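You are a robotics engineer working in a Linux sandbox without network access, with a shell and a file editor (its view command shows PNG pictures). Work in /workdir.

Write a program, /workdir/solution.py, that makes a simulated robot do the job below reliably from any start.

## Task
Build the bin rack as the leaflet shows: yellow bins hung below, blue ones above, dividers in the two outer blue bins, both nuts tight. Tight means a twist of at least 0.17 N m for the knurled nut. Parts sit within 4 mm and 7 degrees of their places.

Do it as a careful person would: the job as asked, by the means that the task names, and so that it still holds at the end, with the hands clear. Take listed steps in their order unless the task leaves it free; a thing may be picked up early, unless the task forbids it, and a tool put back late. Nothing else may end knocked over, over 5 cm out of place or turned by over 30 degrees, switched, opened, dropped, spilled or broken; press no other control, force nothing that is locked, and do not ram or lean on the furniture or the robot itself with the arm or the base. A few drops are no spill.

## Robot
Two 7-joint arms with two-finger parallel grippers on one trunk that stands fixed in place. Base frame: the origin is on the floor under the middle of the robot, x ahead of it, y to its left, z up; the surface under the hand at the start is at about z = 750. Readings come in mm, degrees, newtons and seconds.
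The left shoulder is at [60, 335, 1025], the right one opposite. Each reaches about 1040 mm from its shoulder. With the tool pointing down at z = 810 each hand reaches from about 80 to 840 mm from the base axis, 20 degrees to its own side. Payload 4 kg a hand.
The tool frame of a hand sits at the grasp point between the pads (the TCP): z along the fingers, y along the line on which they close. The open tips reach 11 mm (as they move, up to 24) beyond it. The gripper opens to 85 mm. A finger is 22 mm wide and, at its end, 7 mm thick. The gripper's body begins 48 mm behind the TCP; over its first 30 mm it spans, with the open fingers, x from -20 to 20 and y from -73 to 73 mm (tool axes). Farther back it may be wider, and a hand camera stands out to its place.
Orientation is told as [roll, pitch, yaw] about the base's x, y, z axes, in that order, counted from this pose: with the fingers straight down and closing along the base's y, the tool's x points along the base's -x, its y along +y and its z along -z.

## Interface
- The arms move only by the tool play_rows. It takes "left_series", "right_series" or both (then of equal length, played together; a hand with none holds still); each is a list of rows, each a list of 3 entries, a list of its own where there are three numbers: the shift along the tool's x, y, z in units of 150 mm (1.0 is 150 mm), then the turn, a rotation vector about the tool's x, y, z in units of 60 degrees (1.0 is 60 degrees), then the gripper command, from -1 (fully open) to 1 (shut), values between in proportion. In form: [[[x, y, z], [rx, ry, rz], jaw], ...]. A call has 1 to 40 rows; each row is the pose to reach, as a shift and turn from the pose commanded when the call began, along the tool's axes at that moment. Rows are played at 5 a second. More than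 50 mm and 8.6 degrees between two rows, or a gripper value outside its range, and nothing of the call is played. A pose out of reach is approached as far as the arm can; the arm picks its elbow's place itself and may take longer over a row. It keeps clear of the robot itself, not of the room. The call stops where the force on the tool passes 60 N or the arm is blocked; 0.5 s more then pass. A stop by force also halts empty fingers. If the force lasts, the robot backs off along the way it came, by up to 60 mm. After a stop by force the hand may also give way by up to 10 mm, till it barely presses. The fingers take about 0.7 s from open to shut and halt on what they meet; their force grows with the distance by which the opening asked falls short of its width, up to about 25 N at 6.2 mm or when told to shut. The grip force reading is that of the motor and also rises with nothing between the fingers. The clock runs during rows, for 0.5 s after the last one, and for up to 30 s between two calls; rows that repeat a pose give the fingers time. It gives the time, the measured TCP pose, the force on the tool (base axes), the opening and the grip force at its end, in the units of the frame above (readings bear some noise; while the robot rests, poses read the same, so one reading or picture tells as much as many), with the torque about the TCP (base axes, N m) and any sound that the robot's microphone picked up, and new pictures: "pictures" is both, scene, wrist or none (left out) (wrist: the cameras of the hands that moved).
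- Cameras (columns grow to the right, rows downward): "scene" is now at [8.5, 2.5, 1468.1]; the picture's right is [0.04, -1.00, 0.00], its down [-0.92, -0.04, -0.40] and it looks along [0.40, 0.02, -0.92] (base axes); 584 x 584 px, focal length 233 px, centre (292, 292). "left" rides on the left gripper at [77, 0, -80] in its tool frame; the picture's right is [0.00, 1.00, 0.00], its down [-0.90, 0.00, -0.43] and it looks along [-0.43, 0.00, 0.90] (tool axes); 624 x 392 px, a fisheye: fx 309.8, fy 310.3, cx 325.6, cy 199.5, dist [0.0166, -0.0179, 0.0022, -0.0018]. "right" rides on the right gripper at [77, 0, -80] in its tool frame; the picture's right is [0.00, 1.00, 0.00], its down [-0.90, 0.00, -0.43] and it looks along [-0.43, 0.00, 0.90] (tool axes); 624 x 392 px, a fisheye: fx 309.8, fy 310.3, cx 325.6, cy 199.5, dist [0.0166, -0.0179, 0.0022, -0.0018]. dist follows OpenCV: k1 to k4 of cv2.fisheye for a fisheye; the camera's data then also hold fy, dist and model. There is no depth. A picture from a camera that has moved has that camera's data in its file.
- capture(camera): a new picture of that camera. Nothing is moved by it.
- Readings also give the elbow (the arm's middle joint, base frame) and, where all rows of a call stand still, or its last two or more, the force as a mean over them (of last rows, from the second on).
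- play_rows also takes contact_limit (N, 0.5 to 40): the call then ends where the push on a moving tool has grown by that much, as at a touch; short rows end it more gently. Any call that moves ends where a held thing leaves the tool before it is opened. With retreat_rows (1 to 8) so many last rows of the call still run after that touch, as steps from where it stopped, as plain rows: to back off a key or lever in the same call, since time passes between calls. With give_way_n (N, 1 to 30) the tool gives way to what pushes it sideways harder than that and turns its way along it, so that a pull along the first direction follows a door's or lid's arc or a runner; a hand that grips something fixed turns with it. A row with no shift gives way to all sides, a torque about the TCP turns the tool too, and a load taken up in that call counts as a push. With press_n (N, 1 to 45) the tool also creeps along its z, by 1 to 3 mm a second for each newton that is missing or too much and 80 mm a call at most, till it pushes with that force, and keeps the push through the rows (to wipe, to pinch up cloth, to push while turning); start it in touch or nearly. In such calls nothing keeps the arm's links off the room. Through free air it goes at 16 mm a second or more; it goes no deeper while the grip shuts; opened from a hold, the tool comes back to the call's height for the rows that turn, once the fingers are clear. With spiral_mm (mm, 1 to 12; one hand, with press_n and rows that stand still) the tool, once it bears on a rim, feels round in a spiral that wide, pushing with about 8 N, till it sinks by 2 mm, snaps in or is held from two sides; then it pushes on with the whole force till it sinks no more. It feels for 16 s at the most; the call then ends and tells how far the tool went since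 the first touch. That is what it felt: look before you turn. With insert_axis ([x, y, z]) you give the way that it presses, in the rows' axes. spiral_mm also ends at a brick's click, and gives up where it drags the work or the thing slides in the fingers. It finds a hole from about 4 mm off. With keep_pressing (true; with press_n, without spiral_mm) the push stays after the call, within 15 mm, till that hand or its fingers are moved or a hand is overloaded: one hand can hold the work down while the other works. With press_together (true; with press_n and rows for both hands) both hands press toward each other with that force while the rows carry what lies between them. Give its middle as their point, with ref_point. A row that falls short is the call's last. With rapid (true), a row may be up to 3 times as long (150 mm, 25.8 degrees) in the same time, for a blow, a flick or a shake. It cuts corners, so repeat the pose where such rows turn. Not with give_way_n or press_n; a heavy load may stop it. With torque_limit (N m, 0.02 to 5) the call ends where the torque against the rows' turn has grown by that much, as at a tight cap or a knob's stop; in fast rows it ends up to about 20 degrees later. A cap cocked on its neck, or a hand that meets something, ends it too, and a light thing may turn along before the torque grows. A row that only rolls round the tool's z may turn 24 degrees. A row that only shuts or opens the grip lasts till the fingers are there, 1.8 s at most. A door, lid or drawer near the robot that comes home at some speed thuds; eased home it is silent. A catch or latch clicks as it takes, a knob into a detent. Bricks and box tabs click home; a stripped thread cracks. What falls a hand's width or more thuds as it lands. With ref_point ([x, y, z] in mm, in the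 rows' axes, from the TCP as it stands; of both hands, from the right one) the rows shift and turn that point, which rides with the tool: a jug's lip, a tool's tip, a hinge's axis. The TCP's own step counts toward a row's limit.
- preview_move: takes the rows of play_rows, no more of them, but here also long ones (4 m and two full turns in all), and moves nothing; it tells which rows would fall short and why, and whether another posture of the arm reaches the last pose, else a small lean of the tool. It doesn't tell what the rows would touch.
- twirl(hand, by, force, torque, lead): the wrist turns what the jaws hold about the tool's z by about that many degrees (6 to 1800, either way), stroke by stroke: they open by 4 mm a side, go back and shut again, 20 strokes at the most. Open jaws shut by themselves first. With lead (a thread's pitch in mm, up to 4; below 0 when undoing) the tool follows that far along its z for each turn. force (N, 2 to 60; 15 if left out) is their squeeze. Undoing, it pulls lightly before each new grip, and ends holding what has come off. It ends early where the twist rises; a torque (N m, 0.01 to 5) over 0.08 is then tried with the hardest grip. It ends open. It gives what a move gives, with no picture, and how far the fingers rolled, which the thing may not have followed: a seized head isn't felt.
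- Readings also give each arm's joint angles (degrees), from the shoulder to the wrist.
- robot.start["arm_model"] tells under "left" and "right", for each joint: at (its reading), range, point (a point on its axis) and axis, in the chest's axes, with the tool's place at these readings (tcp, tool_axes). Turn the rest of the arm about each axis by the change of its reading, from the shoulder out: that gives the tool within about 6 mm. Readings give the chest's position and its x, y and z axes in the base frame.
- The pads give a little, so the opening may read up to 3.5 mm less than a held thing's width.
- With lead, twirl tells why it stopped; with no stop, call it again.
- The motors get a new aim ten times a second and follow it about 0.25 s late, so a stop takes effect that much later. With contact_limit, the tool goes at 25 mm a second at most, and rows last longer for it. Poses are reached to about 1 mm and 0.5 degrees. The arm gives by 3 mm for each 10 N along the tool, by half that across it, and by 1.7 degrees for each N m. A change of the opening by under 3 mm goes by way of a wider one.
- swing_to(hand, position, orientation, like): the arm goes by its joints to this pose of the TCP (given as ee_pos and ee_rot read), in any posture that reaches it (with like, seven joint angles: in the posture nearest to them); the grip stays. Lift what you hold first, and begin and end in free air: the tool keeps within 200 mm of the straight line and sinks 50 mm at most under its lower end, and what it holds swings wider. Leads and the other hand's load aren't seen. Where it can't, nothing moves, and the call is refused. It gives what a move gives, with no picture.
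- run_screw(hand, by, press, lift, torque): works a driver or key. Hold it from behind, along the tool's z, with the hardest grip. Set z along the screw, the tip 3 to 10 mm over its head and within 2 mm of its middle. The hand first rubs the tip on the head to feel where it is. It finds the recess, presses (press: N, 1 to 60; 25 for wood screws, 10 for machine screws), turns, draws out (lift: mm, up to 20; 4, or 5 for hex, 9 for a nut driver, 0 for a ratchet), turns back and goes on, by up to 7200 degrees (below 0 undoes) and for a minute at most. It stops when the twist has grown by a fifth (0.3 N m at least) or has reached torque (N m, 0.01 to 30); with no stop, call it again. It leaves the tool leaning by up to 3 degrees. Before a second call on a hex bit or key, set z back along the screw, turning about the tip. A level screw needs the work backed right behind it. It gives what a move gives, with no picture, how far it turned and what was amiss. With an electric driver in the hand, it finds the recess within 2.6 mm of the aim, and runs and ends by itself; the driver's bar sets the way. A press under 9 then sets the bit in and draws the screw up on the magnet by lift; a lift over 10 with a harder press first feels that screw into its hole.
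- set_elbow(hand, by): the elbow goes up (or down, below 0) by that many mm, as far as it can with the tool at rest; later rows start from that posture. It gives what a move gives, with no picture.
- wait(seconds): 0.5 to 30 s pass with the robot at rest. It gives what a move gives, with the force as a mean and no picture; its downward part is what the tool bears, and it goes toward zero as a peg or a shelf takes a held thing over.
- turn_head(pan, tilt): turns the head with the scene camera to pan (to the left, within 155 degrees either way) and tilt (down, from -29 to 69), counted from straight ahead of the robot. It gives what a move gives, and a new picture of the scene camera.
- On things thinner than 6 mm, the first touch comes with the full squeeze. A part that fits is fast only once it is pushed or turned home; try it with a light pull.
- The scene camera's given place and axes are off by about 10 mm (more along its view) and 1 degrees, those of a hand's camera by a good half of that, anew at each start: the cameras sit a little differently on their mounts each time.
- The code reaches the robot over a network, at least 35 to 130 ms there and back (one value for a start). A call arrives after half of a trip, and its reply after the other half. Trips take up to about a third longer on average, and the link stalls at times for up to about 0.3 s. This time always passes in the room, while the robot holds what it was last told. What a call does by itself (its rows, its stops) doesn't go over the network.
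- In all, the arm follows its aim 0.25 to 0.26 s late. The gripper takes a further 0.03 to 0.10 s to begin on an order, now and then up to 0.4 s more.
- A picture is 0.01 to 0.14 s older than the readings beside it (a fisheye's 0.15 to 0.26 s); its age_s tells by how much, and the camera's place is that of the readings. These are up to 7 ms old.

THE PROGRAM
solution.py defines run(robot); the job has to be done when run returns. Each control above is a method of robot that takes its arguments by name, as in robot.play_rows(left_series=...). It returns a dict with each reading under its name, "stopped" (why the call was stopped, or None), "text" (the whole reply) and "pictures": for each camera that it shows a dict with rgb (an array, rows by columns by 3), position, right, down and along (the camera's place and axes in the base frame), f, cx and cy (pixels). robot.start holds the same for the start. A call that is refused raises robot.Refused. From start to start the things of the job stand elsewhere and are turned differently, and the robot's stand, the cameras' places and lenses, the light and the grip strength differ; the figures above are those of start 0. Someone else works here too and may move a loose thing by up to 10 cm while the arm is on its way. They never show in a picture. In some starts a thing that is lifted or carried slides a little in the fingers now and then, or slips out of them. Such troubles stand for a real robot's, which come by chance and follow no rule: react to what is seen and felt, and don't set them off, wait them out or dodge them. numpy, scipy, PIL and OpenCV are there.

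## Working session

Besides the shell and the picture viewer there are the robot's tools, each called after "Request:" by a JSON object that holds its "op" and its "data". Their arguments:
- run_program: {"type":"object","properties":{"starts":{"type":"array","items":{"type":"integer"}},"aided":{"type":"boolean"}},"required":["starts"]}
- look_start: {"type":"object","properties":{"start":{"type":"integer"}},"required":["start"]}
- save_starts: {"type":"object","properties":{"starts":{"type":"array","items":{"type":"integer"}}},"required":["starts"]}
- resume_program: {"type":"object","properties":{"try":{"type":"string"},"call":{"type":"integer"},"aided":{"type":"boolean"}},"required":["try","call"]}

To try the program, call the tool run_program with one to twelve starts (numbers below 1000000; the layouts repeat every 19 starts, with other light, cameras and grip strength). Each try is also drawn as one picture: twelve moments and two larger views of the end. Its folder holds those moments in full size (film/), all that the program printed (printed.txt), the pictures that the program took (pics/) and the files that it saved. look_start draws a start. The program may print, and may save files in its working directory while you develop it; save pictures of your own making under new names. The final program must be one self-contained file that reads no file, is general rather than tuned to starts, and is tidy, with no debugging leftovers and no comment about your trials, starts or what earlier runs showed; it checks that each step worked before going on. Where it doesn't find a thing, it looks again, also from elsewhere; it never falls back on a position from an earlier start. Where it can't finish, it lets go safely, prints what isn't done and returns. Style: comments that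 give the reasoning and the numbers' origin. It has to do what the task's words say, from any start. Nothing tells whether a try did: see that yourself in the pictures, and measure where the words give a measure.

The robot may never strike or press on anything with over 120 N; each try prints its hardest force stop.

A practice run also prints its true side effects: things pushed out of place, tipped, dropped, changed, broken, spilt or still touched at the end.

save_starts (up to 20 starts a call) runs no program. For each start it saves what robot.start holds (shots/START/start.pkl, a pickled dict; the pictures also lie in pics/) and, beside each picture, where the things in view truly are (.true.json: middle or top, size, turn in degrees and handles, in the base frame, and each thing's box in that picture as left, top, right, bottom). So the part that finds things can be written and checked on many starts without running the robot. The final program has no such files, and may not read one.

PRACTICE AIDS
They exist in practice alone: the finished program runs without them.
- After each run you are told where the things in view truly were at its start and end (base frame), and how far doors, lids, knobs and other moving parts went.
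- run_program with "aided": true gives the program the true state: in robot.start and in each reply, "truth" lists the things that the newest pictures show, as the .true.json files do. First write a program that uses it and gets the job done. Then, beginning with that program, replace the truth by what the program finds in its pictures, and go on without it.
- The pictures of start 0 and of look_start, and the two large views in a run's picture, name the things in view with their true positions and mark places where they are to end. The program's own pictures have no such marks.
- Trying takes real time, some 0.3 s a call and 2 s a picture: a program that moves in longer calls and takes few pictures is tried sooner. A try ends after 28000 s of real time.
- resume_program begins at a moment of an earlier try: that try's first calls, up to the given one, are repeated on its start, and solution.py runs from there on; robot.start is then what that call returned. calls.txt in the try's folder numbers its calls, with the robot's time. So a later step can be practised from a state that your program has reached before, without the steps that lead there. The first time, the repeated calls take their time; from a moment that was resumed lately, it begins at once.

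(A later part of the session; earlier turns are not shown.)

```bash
        if self.check_rack([view], (2, 2, 0.7, 0, 0, 0.4)) < RACK_SCORE - 0.05 and not self.rack_sure:
            raise Setback("the rack is not where it was", self.rack[0])
        if place.kind == "divider":
            self.refit(place.carrier.part, [view], spread=(1, 1, 0.7, 1, 1, 0.5))
        hand.raise_elbow()
        if place.kind not in FLAT:
            return None
        return self.post_watcher(hand, [hand.aim, tool_at(place.rise / 2), tool_at(0), backed(tool_at(0), STANDOFF)])

    def seat(self, hand, place, watcher):
        part = hand.load
        seating = Seating(hand, place.pose, lambda: self.observe(hand, watcher), self.note)
        if watcher:
            seating.observe()
        seating.move(place.entry + 8, 4)
        seating.observe()
        seating.weigh()
        seating.move(place.entry + 2, 2)
        seating.feel(max(place.entry - (21 if place.kind != "divider" else 10), 3.5))
        seating.slide(3.5)
        seating.land()
        views = [self.release(hand)] + ([self.side_view(watcher)] if watcher else [])
        if not self.sits(place, part, views):
            raise Setback(f"the {part} does not sit in its place", part)

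    def stand(self, hand, place):
        """Down onto the table, or a board on it, by touch."""
        part, seating = hand.load, Seating(hand, place.pose, None, self.note)
        seating.weigh()
        seating.move(-4, 2, contact_limit=3)
        seating.land()
        self.refit(part, [self.release(hand)], spread=(2, 2, 2, 2, 2, 2))

    def deliver(self, errand):
        """Does the rest of an errand whose part is in the hand."""
        if errand.meetings:
            self.hand_over(errand)
        hand, place = errand.put.hand, errand.place
        watcher = self.bring(hand, place, errand.put.to)
        self.note("BROUGHT", hand, place, watcher)
        if place.carrier:
            self.seat(hand, place, watcher)
        else:
            self.stand(hand, place)
E
cat > src/p96_nut.py <<'E'


# ----------------------------------------------------------------------------
# Tightening the nuts
# ----------------------------------------------------------------------------
PITCH = 1.25  # the studs are M8
TIGHT = 0.26  # N m: the task's 0.17 and three times the scatter of a torque reading
TWIRL_OPENING = 38  # twirl opens the fingers about this far between strokes


class Tightener(Worker):
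    """Runs a nut down its stud with twirl, whose grip is harder than that of rows."""

    def twirl_stance(self, nut):
        """A hand and its pose from the nut, as upright as the reach allows and free to roll all round."""
        gripper, spot = gripper_shape(TWIRL_OPENING), nut.pose[:3, 3]
        hands = sorted(self.rig.hands, key=lambda hand: -SIDE[hand.name] * spot[1])
        for angle, hand in itertools.product(range(0, 25, 2), hands):
            outward = np.degrees(np.arctan2(*(spot - shoulder(hand.name))[1::-1]))
            # The tips reach past the knurled rim, less far where a lean brings one near the sign.
            hold = pose(spot + 15 * UP, tool_axes(outward, -angle)) @ pose((9 - angle / 4 - tip_depth(24)) * Z)
            tools = np.array([hold @ pose(rotation=turn(z=roll)) for roll in range(0, 360, 15)])
            margins = np.minimum(*(reach_margin(hand.name, shifted(tools, h * UP)) for h in (-THREAD, 35)))
            choice = tools[(margins > 9) & (np.abs(joint_angles(hand.name, tools)[0][:, 6]) < 100)]
            if len(choice) and min(self.world.room(gripper, shifted(T, NUT_HEIGHT * UP), [nut]) for T in tools) > 3:
                # The more the camera looks from the side, the better it tells the nut's height.
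                return hand, shifted(min(choice, key=lambda T: round(T[2, 0], 2)), -spot)
        raise Setback("no hand can turn the nut")

    def measure_nut(self, nut, view):
        before = nut.pose
        score = fit(nut, [view], self.world.parts, (2, 2, 0.7, 0, 0, 0))
        self.note("NUT", nut, before, [view], score)
        if score < LEAST_SCORE["nut"]:
            raise Setback("the nut does not show on its stud", nut)

    def tighten(self, place):
        nut = place.part
        hand, hold = self.twirl_stance(nut)
        self.note("STANCE", hand.name, hold[:3, 2], hold[:3, 0])
        self.park(self.rig.other(hand))
        hand.order = TWIRL_OPENING
        self.travel(hand, shifted(hold, nut.pose[:3, 3] + 35 * UP), picture=True)
        self.measure_nut(nut, hand.view())
        # Leaning pads creep up the nut, so they are set anew after two strokes.
        share, tight = 900 if hold[2, 2] < -0.998 else 300, False
        for _ in range(20):
            if hand.play(line(hand.aim, shifted(hold, nut.pose[:3, 3]), 4), rest=1, contact_limit=6):
                raise Setback("the fingers met something at the nut", nut)
            reply = self.rig.call("twirl", hand=hand.name, by=share, force=15, torque=TIGHT, lead=PITCH)
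            hand.lose_aim()
            if hand.opening < 30:
                hand.set_opening(TWIRL_OPENING)
            self.follow(hand, hand.way(hand.aim, shifted(hold, nut.pose[:3, 3] + 3 * UP)), picture=True)
            nut.pose = shifted(nut.pose, -PITCH * reply["fingers rolled"] / 360 * UP)
            self.measure_nut(nut, hand.view())
            # Tight is a nut that a freshly set hand cannot turn on with that twist.
            tight = "torque asked for" in reply["text"] and abs(reply["fingers rolled"]) < 45
            if tight:
                break
        self.follow(hand, hand.way(hand.aim, shifted(hand.aim, 35 * UP), 15))
        left = (inverse(place.pose) @ nut.pose)[2, 3] + THREAD
        self.note("NUT END", tight, left)
        if not tight or left > 4:
            raise Setback(f"the nut stands {left:.0f} mm over its seat" if tight else "the nut does not tighten", nut)
        place.offset, place.tight = shifted(place.offset, -THREAD * UP), True
        place.book(nut)
E
cat > src/p98_job.py <<'E'


# ----------------------------------------------------------------------------
# The job
# ----------------------------------------------------------------------------
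PATIENCE = 9  # setbacks in a row after which the job is given up


class Job(Tightener):
    """Decides what to do next; after a setback it backs off, looks again and plans anew."""

    def __init__(self, robot):
        super().__init__(robot)
        self.setback, self.setbacks = None, 0  # the last one, till it is dealt with, and how many in a row

    def holds(self, part):
        return list(itertools.product(self.rig.hands, GRASPS[part.kind]))

    def stations(self, part):
        """Places where a part can stand for a while: a divider in a free blue bin, the others on the table."""
        if part.kind == "divider":
            places = [slot(place) for place in self.steps[4][1:3]]
            return [p for p in places if not any(overlap(Part("divider", p.pose), other) for other in self.world.parts)]
        return (Place(part.kind, part.colour, None, T, 9) for T in itertools.islice(self.world.bare_spots(part), 30))

    def to_station(self, holds, part, source, goal):
        """An errand to a station, if need be by way of the other hand, from which one hand gets to the goal."""
        stations = (s for s in self.stations(part) if not goal or self.world.direct(self.holds(part), part, s.pose, goal))
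        tried = []
        for station in stations:
            errand = self.world.direct(holds, part, source, station)
            if errand:
                return errand
            tried.append(station)
        takes = self.world.moves(holds, part, source, None)
        return next(filter(None, (self.world.relay(takes, part, station) for station in tried[:3])), None)

    def roundabout(self, holds, part, source, place):
        """An errand for a part that no single hold brings to its place."""
        takes = self.world.moves(holds, part, source, None)
        # Big parts pass easily from hand to hand; small ones are better stood down on the way.
        ways = [lambda: self.world.relay(takes, part, place), lambda: self.to_station(holds, part, source, place)]
        if not takes:
            return None
        if part.kind not in LONG and lean(part.pose) < 20:
            ways.reverse()
        return ways[0]() or ways[1]()

    def choose(self):
        """The next errand: the cheapest one of the cheapest way to share the parts among the places."""
        places = self.open_places()
        parts = [part for part in self.world.parts if places[0].suits(part)]
        if not parts:
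            raise Setback(f"no {places[0]} is in sight")
        errands = [[self.world.direct(self.holds(p), p, p.pose, place) for p in parts] for place in places]
        costs = np.array([[errand.cost if errand else 30.0 for errand in row] for row in errands])
        pairs = sorted(zip(*linear_sum_assignment(costs)), key=lambda pair: costs[pair])
        for i, j in pairs:
            errand = errands[i][j] or self.roundabout(self.holds(parts[j]), parts[j], parts[j].pose, places[i])
            if errand:
                return errand
        raise Setback(f"no hand can bring the {places[0]} to its place")

    def go_on_with(self, hand):
        """An errand for the part in a hand, as it now sits there: to its place once more, or else aside."""
        part, grasp = hand.load, copy.copy(hand.grasp)
        grasp.pose = inverse(hand.grip)
        holds, errands = [(hand, grasp)], []
        hand.tries += 1
        if hand.tries < 3 and self.setback.part is not self.rack[0]:
            errands = [self.world.direct(holds, part, None, place) for place in self.open_places()]
            if not any(errands):
                errands = [self.roundabout(holds, part, None, self.open_places()[0])]
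        return min(filter(None, errands), key=lambda errand: errand.cost, default=None) or self.to_station(
            holds, part, None, None)

    def carry_out(self, errand):
        self.note("PLAN", errand)
        if not errand.take.hand.load:
            self.take(errand.part, errand.take)
        self.deliver(errand)
        if errand.place in self.open_places():
            errand.place.book(errand.part)
            self.progress()

    def progress(self):
        self.setbacks, self.rack_sure = 0, False
        self.world.failed.clear()

    def let_go(self, hand):
        """The last resort: lowers the load where it is till something bears it."""
        part = hand.load
        height = apply(part.pose, part.shape.corners)[:, 2].min() - TABLE_Z
        hand.play(line(hand.aim, shifted(hand.aim, -(height + 5) * UP), 4), contact_limit=4)
        self.release(hand)

    def back_off(self):
        """Takes the hands out of whatever they were doing."""
        for hand in self.rig.hands:
            if not hand.load and self.world.room(hand.body.shape, hand.tool) < 15:
                hand.set_opening(max(hand.order, hand.grasp.wide if hand.grasp else 0))
                self.draw_back(hand)
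        for hand in self.rig.hands:
            if hand.load and self.world.room(hand.load.shape, hand.load.pose, [hand.load]) < 8:
                self.lift(hand)

    def recover(self):
        self.back_off()
        part = self.setback.part
        for hand in self.rig.hands:
            if hand.load:
                errand = self.go_on_with(hand)
                if errand:
                    self.carry_out(errand)
                    if errand.part.placed:
                        return
                else:
                    part = hand.load
                    self.let_go(hand)
                if part is not self.rack[0] and errand:
                    part = self.rack[0]
        if part and not part.placed and part in self.world.parts:
            self.world.parts.remove(part)
        self.look_again((part or self.rack[0]).middle, not part)

    def work(self):
        """Does the next thing."""
        loose = [place for step in self.steps[-1:] for place in step if place.part and not place.tight]
        if not self.steps:
            self.survey()
        elif self.setback:
            self.recover()
        elif loose:
            self.tighten(loose[0])
            self.progress()
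        else:
            self.carry_out(self.choose())
        self.setback = None

    def undone(self):
        if not self.steps:
            return ["the whole rack"]
        places = [place for step in self.steps for place in step]
        return ([f"placing a {place}" for place in places if not place.part]
                + ["tightening a nut" for place in self.steps[-1] if not place.tight])

    def build(self):
        while self.undone() and self.setbacks < PATIENCE:
            self.note("STEP")
            try:
                self.work()
            except Setback as setback:
                print(f"Setback: {setback}.")
                self.setback, self.setbacks = setback, self.setbacks + 1
                self.note("SETBACK", setback)

    def finish(self):
        """Lets go, looks the rack over and parks the hands; gives what is not done."""
        faults = []
        try:
            self.back_off()
            for hand in self.rig.hands:
                if hand.load:
                    self.let_go(hand)
            if not self.undone():
                middle = self.rack[0].middle
                search = Search(self.circle(middle), middle[:2], (230, 230))
                if search.views and self.find_rack(search):
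                    faults = [f"a {place} is off its place" for step in self.steps for place in step
                              if self.faulty(place, search)]
            for hand in self.rig.hands:
                self.park(hand)
        except Setback as setback:
            print(f"Setback: {setback}.")
        return self.undone() + faults


def run(robot):
    job = Job(robot)
    job.build()
    undone = job.finish()
    print("Not done: " + "; ".join(undone) + "." if undone else "The rack is built and both nuts are tight.")
E
sed -i 's/^import collections/import collections\nimport copy/' src/p1_geom.py
python - <<'E'
s=open('/workdir/src/p5_hand.py').read()
s=s.replace("        self.lose_aim()\n\n    def read","        self.tries = 0  # how often the load was brought to its place anew\n        self.lose_aim()\n\n    def read")
open('/workdir/src/p5_hand.py','w').write(s)
s=open('/workdir/src/p85_seat.py').read()
s=s.replace("if self.height < -5:","if self.height < -7:")
open('/workdir/src/p85_seat.py','w').write(s)
E
cat > dev/t_plan.py <<'E'
import sys; sys.path.insert(0,'/workdir/dev')
from lib import *
class FR:
    start={}
class H:
    def __init__(s,n,rig): s.name=n; s.rig=rig
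class R:
    def __init__(s): s.hands=(H('left',s),H('right',s)); s.left,s.right=s.hands
    def other(s,h): return s.left if h is s.right else s.right
def offline(s):
    job=Job.__new__(Job); job.rig=R(); W=job.world=World()
    ps,W.clutter=pickle.load(open(f'/workdir/tmp/world{s}.pkl','rb')); W.parts=[q for p in ps for q in pieces(Part(*p))]
    F=W.parts[0]; F.pose=pose(F.pose[:3,3],turn(z=heading(F.pose))); job.steps=leaflet(F)
    f=f'/workdir/tmp/bare{s}.pkl'
    if not os.path.exists(f):
        M=pickle.load(open('/workdir/tmp/mounts2.pkl','rb')); V=survey(s)
        for h in V:
            for v in V[h]: v.set_mount(M[(s,h)])
        pickle.dump(Search(V['left']+V['right'],*TABLE).bareness(),open(f,'wb'))
    W.bare=pickle.load(open(f,'rb')); W.grid=Search([],*TABLE).grid
    return job
def tag(m): return f"{m.hand.name[0].upper()}{m.grasp.width:.0f}/{np.degrees(np.arccos(-m.grasp.pose[2,2])):.0f}"
def describe(job,e):
    t=f"{e.part.kind[:2]}{tag(e.take)}"+(f">{tag(e.put)}@{e.meetings[0][:3,3].astype(int)}{np.round(e.meetings[0][:3,2],1)}" if e.meetings else '')
    if e.place not in job.open_places(): t+=f"->STATION{e.place.pose[:3,3].astype(int)}"
    return t+f"={e.cost:.1f}"
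if __name__=='__main__':
  for s in map(int,sys.argv[1:]):
    job=offline(s); out=f'{s}: '; t=time.time()
    while job.open_places():
        try: e=job.choose()
        except Setback as x:
            out+=f'NONE({x}) '; pl=job.open_places()[0]; c=[p for p in job.world.parts if pl.suits(p)]
            if not c: break
            c[0].pose=pl.pose; pl.book(c[0]); continue
        if e.meetings or e.place not in job.open_places() or e.cost>5: out+=describe(job,e)+' '
        e.part.pose=e.place.pose
        if e.place in job.open_places(): e.place.book(e.part)
    print(out,'%.0fs'%(time.time()-t),flush=True)
E
(python dev/t_plan.py 4 11 13 14 18 3 6 7 10 > tmp/p1.txt 2>&1 & python dev/t_plan.py 0 1 2 5 8 9 12 15 16 17 > tmp/p2.txt 2>&1; wait); cat tmp/p1.txt tmp/p2.txt; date
```

```text
Still running in the background as job /tmp/bash_jobs.1000/159952ba596b (pid 4421).
```

```bash
cd /workdir; ls /tmp/bash_jobs.1000/159952ba596b; cat /tmp/bash_jobs.1000/159952ba596b/rc 2>/dev/null; echo ---; cat tmp/p1.txt; echo ---; cat tmp/p2.txt; ps aux | grep t_plan | head; wc -l src/*.py dev/*
```

```text
pid
stderr
stdout
waiter
---
4: raR3/15>L3/15@[520 -90 890][-0.1  0.2 -1. ]=11.5  66s
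11: biL3/0=5.9 biL54/0->STATION[ 512 -200  750]=1.0 NONE(no hand can bring the nut to its place)  55s
13:  80s
14:  91s
18: siR8/90>L3/0@[420 -90 950][-0.4  0.6 -0.7]=6.3  69s
3: NONE(no hand can bring the sleeve to its place)  51s
6: slR20/50=6.3  94s
7:  90s
---
0:  70s
1:  74s
2:  58s
5:  87s
8:  68s
9:  58s
12:  107s
15:  79s
agent     4463  0.0  0.0   4320  2684 ?        S    17:55   0:00 grep t_plan
    74 src/p1_geom.py
    89 src/p2_cam.py
   109 src/p3a_shape.py
   117 src/p3b_parts.py
    99 src/p4_arm.py
   206 src/p5_hand.py
   244 src/p6_fit.py
   242 src/p7_find.py
   127 src/p85_seat.py
   298 src/p8_plan.py
   141 src/p90_job.py
   290 src/p92_look.py
   144 src/p94_work.py
    67 src/p96_nut.py
   182 src/p98_job.py
    28 dev/base0.py
    50 dev/base1.py
    33 dev/base2.py
     3 dev/brief.sh
    52 dev/cal0.py
    32 dev/cal1.py
    14 dev/cal2.py
    10 dev/crop.py
    77 dev/d_base.py
    89 dev/fitgeo.py
    72 dev/geo.py
    61 dev/lib.py
    28 dev/lib0.py
     2 dev/log.sh
    15 dev/m1.py
    13 dev/m2.py
    33 dev/m3.py
    14 dev/m4.py
    77 dev/m5.py
    60 dev/m6.py
    13 dev/m7.py
    16 dev/m_q.py
    23 dev/m_survey.py
    32 dev/m_survey2.py
     5 dev/mk.sh
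   106 dev/old_shape.py
    11 dev/show.py
    11 dev/t_cal.py
    19 dev/t_find.py
    11 dev/t_foot.py
    18 dev/t_foot2.py
    24 dev/t_foot3.py
    39 dev/t_plan.py
  3520 total
```

```bash
cd /workdir; cat src/p8_plan.py; cat dev/t_plan.py
```

```text
# ----------------------------------------------------------------------------
# Planning: grasps, room and routes
# ----------------------------------------------------------------------------
ARMS_APART = 170.0  # the links are up to 110 mm thick, and the robot picks its elbows' places itself
STANDOFF = 70.0  # from this far back, the camera has the grasped spot in the middle of its picture


class Grasp:
    """A way to hold a part: the tool's pose in the part's frame, and the openings that go with it."""

    def __init__(self, contact, closing, approach, width, depth, play, cost):
        axes = np.c_[np.cross(closing, approach), closing, approach]
        self.pose = pose(np.add(contact, approach * (depth - tip_depth(width))), axes)
        self.width, self.cost = width, cost
        self.wide, self.loose = round(min(width + 2 * play, 85)), round(width + 5)


def pinches(contact, closing, approach, width, depths, leans=(0, 15, 30), cost=0.0, plays=(9, 4)):
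    """Grasps of one spot: leaning about the closing line, with the tips so deep beyond the spot."""
    return [Grasp(contact, flip * closing, turn(*(angle * closing)) @ approach, width, depth, play,
                  cost + 0.03 * abs(angle) + 0.5 * i + 0.7 * j)
            for angle in sorted({s * a for a in leans for s in (-1, 1)}) for flip in (-1, 1)
            for i, depth in enumerate(depths) for j, play in enumerate(plays)]


def all_grasps():
    """Each kind's grasps; those that cost 3 or more serve to pick up what has fallen over."""
    grasps = {kind: [] for kind in ("bin", "rail", "sign", "sleeve", "nut", "divider")}
    grasps["bin"] += pinches((0, 35.9, 32), Y, -Z, 9.6, (18, 9))  # hook and back wall together
    grasps["bin"] += pinches((0, 8, 33), X, -Z, 53.8, (22, 14, 6, 2), cost=0.3)
    grasps["bin"] += pinches((0, 0, 10), X, Z, 53.8, (12,), cost=3)
    grasps["bin"] += pinches((0, -22, 16), X, Y, 53.8, (10,), cost=3)
    grasps["bin"] += pinches((0, 20, 16), X, -Y, 53.8, (10,), cost=3)
    for s in (-1, 1):
        grasps["bin"] += pinches((s * 25.6, 17.5, 32), X, -Z, BIN_WALL, (20, 8), (0,), 1.0, (5,))
        grasps["bin"] += pinches((s * 25.6, -22, 29), X, -Z, BIN_WALL, (16, 8), (0, 15, 30), 1.5, (5,))
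        grasps["bin"] += pinches((s * 16, 24, 19.7), Z, -s * X, 39.4, (8,), (0, 20), 3)
        for x in (-34, 34):
            grasps["rail"] += pinches((x, 0, 17.8), Z, s * Y, 35.6, (6, 4), (0,), 3)
        for x in (-119.5, 119.5):
            grasps["sign"] += pinches((x, 0, 13.25), Z, s * Y, 7.9, (5, 3), (0,), 3, (6,))
        grasps["divider"] += pinches((0, 0, 14), X, s * Y, 46.4, (0.9,), (0,), 3)
    for x in (0, -25, 25, -50, 50):
        grasps["rail"] += pinches((x, 0, 26), Y, -Z, 3.2, (19, 11, 6), cost=abs(x) / 30)
        grasps["sign"] += pinches((x, 0, 40), Y, -Z, 3.4, (19, 13, 7), cost=abs(x) / 30)
    grasps["sleeve"] += pinches((0, 0, 24), Y, -Z, 19.6, (15, 8, 3), (0, 30, 40, 50), plays=(12, 5))
    grasps["sleeve"] += pinches((0, 0, 20), Y, -Z, 19.6, (2,), (50, 90), 3)
    grasps["nut"] += pinches((0, 0, 15), Y, -Z, 24, (11, 5), (0,), plays=(12, 5))
    grasps["nut"] += pinches((0, 0, 15), Y, -Z, 24, (7, 3.5), (15, 25), 0.5, (12, 5))
    grasps["nut"] += pinches((0, 0, 4), Y, Z, 15.8, (3,), (0, 15), 3)
    grasps["nut"] += pinches((0, 0, -2), Y, X, 15.8, (6,), (0,), 3)
    grasps["divider"] += pinches((0, 0, 37), Y, -Z, 2.8, (18, 9), plays=(7,))
    grasps["divider"] += pinches((0, 0, 43), X, -Z, 21.8, (2,), (0, 20), 2, (6,))
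    return grasps


GRASPS = all_grasps()
SYMMETRIES = {"bin": [np.eye(4)],
              "nut": [pose(rotation=turn(z=a)) for a in range(0, 360, 15)],
              "sleeve": [pose([0, 0, z], turn(x=over) @ turn(z=a))
                         for z, over in ((0, 0), (35.7, 180)) for a in range(0, 360, 15)],
              **{kind: [np.eye(4), pose(rotation=turn(z=180))] for kind in ("rail", "sign", "divider")}}


def separation(shape, T, other, other_T, far=30.0):
    """The gap between two shapes, up to far: wherever convex solids meet, an edge of one is in the other."""
    relative = inverse(T) @ other_T
    least = far
    for a, b, move in ((shape, other, relative), (other, shape, inverse(relative))):
        middle = apply(move, b.middle)
        if np.linalg.norm(middle - np.clip(middle, a.low, a.high)) > b.radius + far:
            return far
        points = apply(move, b.points)
        points = points[((points > a.low - far) & (points < a.high + far)).all(1)]
        if len(points):
            least = min(least, a.distance(points).min())
    return least


def can_share(part, first, second, symmetry):
    """Whether a second hand can come to a part that the first one holds, and the first can then leave."""
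    giver, taker = first.pose, symmetry @ second.pose
    opened = gripper_shape(second.wide)
    return (all(separation(gripper_shape(first.loose), backed(giver, d), opened, backed(taker, e)) > 2.5
                for d, e in ((0, 0), (0, 15), (0, 35), (15, 0), (35, 0)))
            and all(separation(opened, backed(taker, d), part.shape, np.eye(4)) > 0.3 for d in (0, 15)))


# at, to: the part's poses, among its symmetric ones, where the hand takes it and where it puts it
Move = collections.namedtuple("Move", "cost hand grasp at to")
# take and put are the same move, or else the part changes hands at one of the meetings
Errand = collections.namedtuple("Errand", "cost part take put place meetings symmetry", defaults=((), None))
# Where two hands may meet: before the chest, at a lean of up to 90 degrees.
MEETINGS = np.array([pose(spot, turn(z=azimuth) @ turn(y=dip) @ turn(z=roll) @ DOWN)
                     for spot in itertools.product((420, 520), (-90, 0, 90), (890, 950, 1020))
                     for azimuth in range(0, 360, 30) for dip in range(15, 91, 15) for roll in range(0, 360, 15)])


class World:
    """What is known to be where."""

    def __init__(self):
        self.parts, self.clutter = [], np.zeros((0, 3))
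        self.grid = self.bare = None  # a map of the free table
        self.failed = []  # holds that went wrong lately; others are tried first

    def room(self, shape, T, ignore=()):
        """The gap between a shape and the nearest thing, up to 30 mm."""
        least = min([30.0] + [separation(shape, T, p.shape, p.pose) for p in self.parts if p not in ignore])
        points = apply(inverse(T), self.clutter)
        points = points[((points > shape.low - 40) & (points < shape.high + 40)).all(1)]
        # The clutter's points lie loosely on its surface, so it gets 10 mm more.
        return min(least, shape.distance(points).min() - 10) if len(points) else least

    def hand_cost(self, part, T, grasp, taking):
        """What speaks against the hand's way in (taking) or out at a part at T; inf if it is barred."""
        tool = T @ grasp.pose
        gripper = gripper_shape(grasp.wide if taking else grasp.loose)
        ground = apply(T, part.shape.corners)[:, 2].min() if taking else TABLE_Z
        tips = apply(tool, gripper_shape(round(grasp.width)).corners)[:, 2]
        if tips.min() < min(ground, GROUNDS[1]) + 0.4:
            return np.inf
        ways = [(gripper, backed(tool, d)) for d in (0, 15, 35, STANDOFF)]
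        if taking and min(separation(shape, at, part.shape, T) for shape, at in ways[:2]) < 0.3:
            return np.inf
        ways += [(gripper_shape(round(grasp.width)), shifted(tool, h * UP)) for h in (20, 50, 90)]
        # A hung bin is located by its rail, so the fingers may come close to that.
        guides = [p for p in self.parts if p.kind == "rail" and p.placed and part.kind == "bin" and not taking]
        least = 30.0
        for shape, at in ways:
            least = min(least, self.room(shape, at, [part] + guides))
            if min([least] + [separation(shape, at, p.shape, p.pose) for p in guides]) < 1.2:
                return np.inf
        return 0.4 * max(0.0, 7 - least) + 0.04 * max(0.0, 20 - least)

    def stances(self, hand, part, T, grasp, rise):
        """A part at T looks the same turned by its symmetries: those poses with their cost in reach."""
        poses = np.array([T @ S for S in SYMMETRIES[part.kind]])
        tools = poses @ grasp.pose
        steep = tools[:, 2, 2] < -0.55
        if not steep.any():
            return []
        poses, tools = poses[steep], tools[steep]
        margin = np.min([reach_margin(hand.name, T)
                         for T in (tools, shifted(tools, rise * UP), backed(tools, STANDOFF))], axis=0)
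        costs = 0.12 * np.maximum(0, 25 - margin) + 0.3 * np.maximum(0, 14 - margin)
        return sorted([(c, P) for c, P, m in zip(costs, poses, margin) if m > 7], key=lambda pair: pair[0])

    def best_stance(self, stances, part, grasp, taking):
        best = (np.inf, None)
        for cost, T in stances:
            if cost >= best[0]:
                break
            best = min(best, (cost + self.hand_cost(part, T, grasp, taking), T), key=lambda pair: pair[0])
        return best

    def moves(self, holds, part, source, place):
        """Ways to take a part at source and put it in a place with one of the holds (hand, grasp), best first.

        Either end may be None.  With both given, the search stops once the best way is known.
        """
        options, free = [], [(0.0, None)]
        for hand, grasp in holds:
            take = free if source is None else self.stances(hand, part, source, grasp, 45)
            put = take and (self.stances(hand, part, place.pose, grasp, place.rise) if place else free)
            if put:
                cost = grasp.cost + self.failed.count((hand, grasp))
                options.append((cost + take[0][0] + put[0][0], cost, hand, grasp, take, put))
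        moves = []
        for least, cost, hand, grasp, take, put in sorted(options, key=lambda option: option[0]):
            if source is not None and place and moves and least >= moves[0].cost:
                break
            take_cost, at = take[0] if take is free else self.best_stance(take, part, grasp, True)
            if take_cost < np.inf:
                put_cost, to = put[0] if put is free else self.best_stance(put, part, grasp, False)
                if put_cost < np.inf:
                    moves.append(Move(cost + take_cost + put_cost, hand, grasp, at, to))
                    moves.sort(key=lambda move: move.cost)
        return moves

    def direct(self, holds, part, source, place):
        moves = self.moves(holds, part, source, place)
        return Errand(moves[0].cost, part, moves[0], moves[0], place) if moves else None

    def relay(self, takes, part, place):
        """An errand on which one hand passes the part to the other in the air, or None."""
        hands = {take.hand.rig.other(take.hand) for take in takes}
        puts = self.moves(itertools.product(hands, GRASPS[part.kind]), part, None, place)
        pairs = [(take, put) for take in takes for put in puts if take.hand is not put.hand]
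        for take, put in sorted(pairs, key=lambda pair: pair[0].cost + pair[1].cost):
            for S in SYMMETRIES[part.kind][::3 if part.kind in ROUND else 1]:
                if can_share(part, take.grasp, put.grasp, S):
                    meetings = self.meetings(part, take, put, S)
                    if meetings:
                        return Errand(take.cost + put.cost + 3, part, take, put, place, meetings, S)
        return None

    def meetings(self, part, take, put, symmetry):
        """Poses of the giving tool, best first, at which both arms have the part well within reach."""
        poses = MEETINGS @ inverse(take.grasp.pose)
        takers = poses @ symmetry @ put.grasp.pose
        margin = np.min([reach_margin(hand.name, backed(tools, d))
                         for hand, tools in ((take.hand, MEETINGS), (put.hand, takers)) for d in (0, STANDOFF)], axis=0)
        # Low, so that a fall is short, and with both hands from above.
        costs = -np.minimum(margin, 30) + 0.05 * poses[:, 2, 3] + 15 * np.maximum(MEETINGS[:, 2, 2], takers[:, 2, 2])
        found, gripper = [], gripper_shape(60)
        for i in np.argsort(np.where(margin > 14, costs, np.inf))[:min(300, (margin > 14).sum())]:
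            bodies = [(part.shape, poses[i])] + [(gripper, backed(T[i], d)) for T in (MEETINGS, takers) for d in (0, STANDOFF)]
            if (arms_apart(take.hand.name, MEETINGS[i:i + 1], put.hand.name, takers[i])[0] > 130
                    and all(apply(T, shape.corners)[:, 2].min() > TABLE_Z + 60 and self.room(shape, T, [part]) > 28
                            for shape, T in bodies)):
                found.append(MEETINGS[i])
                if len(found) == 5:
                    break
        return found

    def bare_spots(self, part):
        """Upright poses on free table, those first that both hands reach best."""
        nearest = min(p.middle[0] for p in self.parts)  # the floor beyond the table's edge looks bare too
        spots = np.array([(x, y, TABLE_Z) for x in np.arange(nearest, 700, 12) for y in range(-560, 561, 12)])
        under = part.shape.points[::4] - part.shape.middle
        ranked = []
        for yaw in [0] if part.kind in ROUND else range(0, 360 // len(SYMMETRIES[part.kind]), 30):
            R = turn(z=yaw)
            free = self.bare[self.grid.cells(spots[:, None] + under @ R.T)].min(1) > 0.7
            ranked += [pose(spot - R @ part.shape.middle * [1, 1, 0], R) for spot in spots[free]]
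        chosen = []
        for T in sorted(ranked, key=lambda T: np.linalg.norm(apply(T, part.shape.middle)[:2] - [450, 0])):
            if all(gap(T, other)[0] > 50 or gap(T, other)[1] > 70 for other in chosen):
                if self.room(part.shape, T, [part]) > 14:
                    chosen.append(T)
                    yield T

    def route(self, hand, goal):
        """Poses by way of which the hand and its load get to goal, no higher than they must."""
        start, load = hand.aim, [hand.load] if hand.load else []
        bodies = [(gripper_shape(round(max(hand.opening, hand.order)), filled=True), np.eye(4))]
        bodies += [(part.shape, hand.grip) for part in load]
        other = hand.rig.other(hand)
        other_body = other.body

        def room(tool):
            gaps = [self.room(shape, tool @ T, load) for shape, T in bodies]
            gaps += [separation(shape, tool @ T, other_body.shape, other_body.pose) for shape, T in bodies]
            return min(gaps + [lowest(tool) - TABLE_Z - 45])  # over pens, pegs and parts that someone has moved

        def lowest(tool):
            return min(apply(tool @ T, shape.corners)[:, 2].min() for shape, T in bodies)

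        # The ends may be nearer to things than the way between them.
        wanted = 26 if load else 18  # a load may slide down in the fingers
        need_start, need_goal = min(room(start) - 1, wanted), min(room(goal) - 1, wanted)
        apart = min(ARMS_APART - 20, hand.apart(start[None])[0] - 5)
        home = shoulder(hand.name)
        for floor, pull in [(0, 0)] + list(itertools.product(range(830, 1040, 30), (0, 45, -45, 90))):
            vias = [shifted(T, max(0.0, floor - lowest(T)) * UP + pull * unit((home - T[:3, 3]) * [1, 1, 0]))
                    for T in (start, goal)]
            legs = [sweep(hand.name, a, b, int(2 + max(gap(a, b)[0] / 12, count)))
                    for a, b, count in ((start, vias[0], 0), (*vias, 48), (vias[1], goal, 0))]
            if reach_margin(hand.name, np.concatenate(legs)[2:]).min() < min(4, reach_margin(hand.name, start[None])[0]):
                continue
            if hand.apart(np.concatenate(legs)).min() < apart:
                continue
            ends = [(need_start, start), (need_goal, goal)]
            if all(room(T) >= min([wanted] + [need + 0.15 * gap(T, end)[0] for need, end in ends])
                   for T in np.concatenate(legs)):
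                return vias + [goal]
        return None

    def lookouts(self, hand, holds, distance):
        """Poses from which the hand's camera sees the other hand's load from the side, best first.

        holds: the poses that the other hand will take meanwhile; the first is the one to look at.
        """
        other, angles = hand.rig.other(hand), list(itertools.product(range(0, 360, 15), (22, 32, 45)))
        part, spot = other.load, holds[0][:3, 3]
        axes = [tool_axes(yaw, dip - 65) for yaw, dip in angles]  # the camera looks 25 degrees off the tool's z
        tools = np.array([pose(spot - R @ (distance * MOUNT[:3, 2] + MOUNT[:3, 3]), R) for R in axes])
        looks, margin = tools[:, :3, :3] @ MOUNT[:3, 2], reach_margin(hand.name, tools)
        # The holding camera cannot tell what moves in the plane between the pads: look across that.
        costs = (4 * (1 - np.abs(looks @ other.tool[:3, 1])) + 0.08 * np.maximum(0, 30 - margin)
                 + 0.001 * np.linalg.norm(tools[:, :3, 3] - hand.aim[:3, 3], axis=1))
        possible = np.all([margin > 10] + [hand.apart(tools, T) > ARMS_APART for T in holds], 0)
        gripper, holder, found = gripper_shape(10), other.body, []
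        points = apply(holds[0] @ other.grip, part.shape.points[::3])
        for cost, T in sorted(zip(costs[possible], tools[possible]), key=lambda pair: pair[0]):
            if (apply(T, gripper.corners)[:, 2].min() > TABLE_Z + 50 and self.room(gripper, T, [part]) > 22
                    and all(separation(gripper, T, holder.shape, hold) > 22
                            and separation(gripper, T, part.shape, hold @ other.grip) > 22 for hold in holds)):
                eyes = apply(T, MOUNT[:3, 3]) + 0 * points
                hidden = np.any([p.shape.crosses(apply(inverse(p.pose), points), apply(inverse(p.pose), eyes))
                                 for p in self.parts + [holder] if p is not part], axis=0)
                found.append((cost + 3 * hidden.mean(), T))
                if len(found) == 12:
                    break
        return sorted(found, key=lambda pair: pair[0])
import sys; sys.path.insert(0,'/workdir/dev')
from lib import *
class FR:
    start={}
class H:
    def __init__(s,n,rig): s.name=n; s.rig=rig
class R:
    def __init__(s): s.hands=(H('left',s),H('right',s)); s.left,s.right=s.hands
    def other(s,h): return s.left if h is s.right else s.right
def offline(s):
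    job=Job.__new__(Job); job.rig=R(); W=job.world=World()
    ps,W.clutter=pickle.load(open(f'/workdir/tmp/world{s}.pkl','rb')); W.parts=[q for p in ps for q in pieces(Part(*p))]
    F=W.parts[0]; F.pose=pose(F.pose[:3,3],turn(z=heading(F.pose))); job.steps=leaflet(F)
    f=f'/workdir/tmp/bare{s}.pkl'
    if not os.path.exists(f):
        M=pickle.load(open('/workdir/tmp/mounts2.pkl','rb')); V=survey(s)
        for h in V:
            for v in V[h]: v.set_mount(M[(s,h)])
        pickle.dump(Search(V['left']+V['right'],*TABLE).bareness(),open(f,'wb'))
    W.bare=pickle.load(open(f,'rb')); W.grid=Search([],*TABLE).grid
    return job
def tag(m): return f"{m.hand.name[0].upper()}{m.grasp.width:.0f}/{np.degrees(np.arccos(-m.grasp.pose[2,2])):.0f}"
def describe(job,e):
    t=f"{e.part.kind[:2]}{tag(e.take)}"+(f">{tag(e.put)}@{e.meetings[0][:3,3].astype(int)}{np.round(e.meetings[0][:3,2],1)}" if e.meetings else '')
    if e.place not in job.open_places(): t+=f"->STATION{e.place.pose[:3,3].astype(int)}"
    return t+f"={e.cost:.1f}"
if __name__=='__main__':
  for s in map(int,sys.argv[1:]):
    job=offline(s); out=f'{s}: '; t=time.time()
    while job.open_places():
        try: e=job.choose()
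        except Setback as x:
            out+=f'NONE({x}) '; pl=job.open_places()[0]; c=[p for p in job.world.parts if pl.suits(p)]
            if not c: break
            c[0].pose=pl.pose; pl.book(c[0]); continue
        if e.meetings or e.place not in job.open_places() or e.cost>5: out+=describe(job,e)+' '
        e.part.pose=e.place.pose
        if e.place in job.open_places(): e.place.book(e.part)
    print(out,'%.0fs'%(time.time()-t),flush=True)
```

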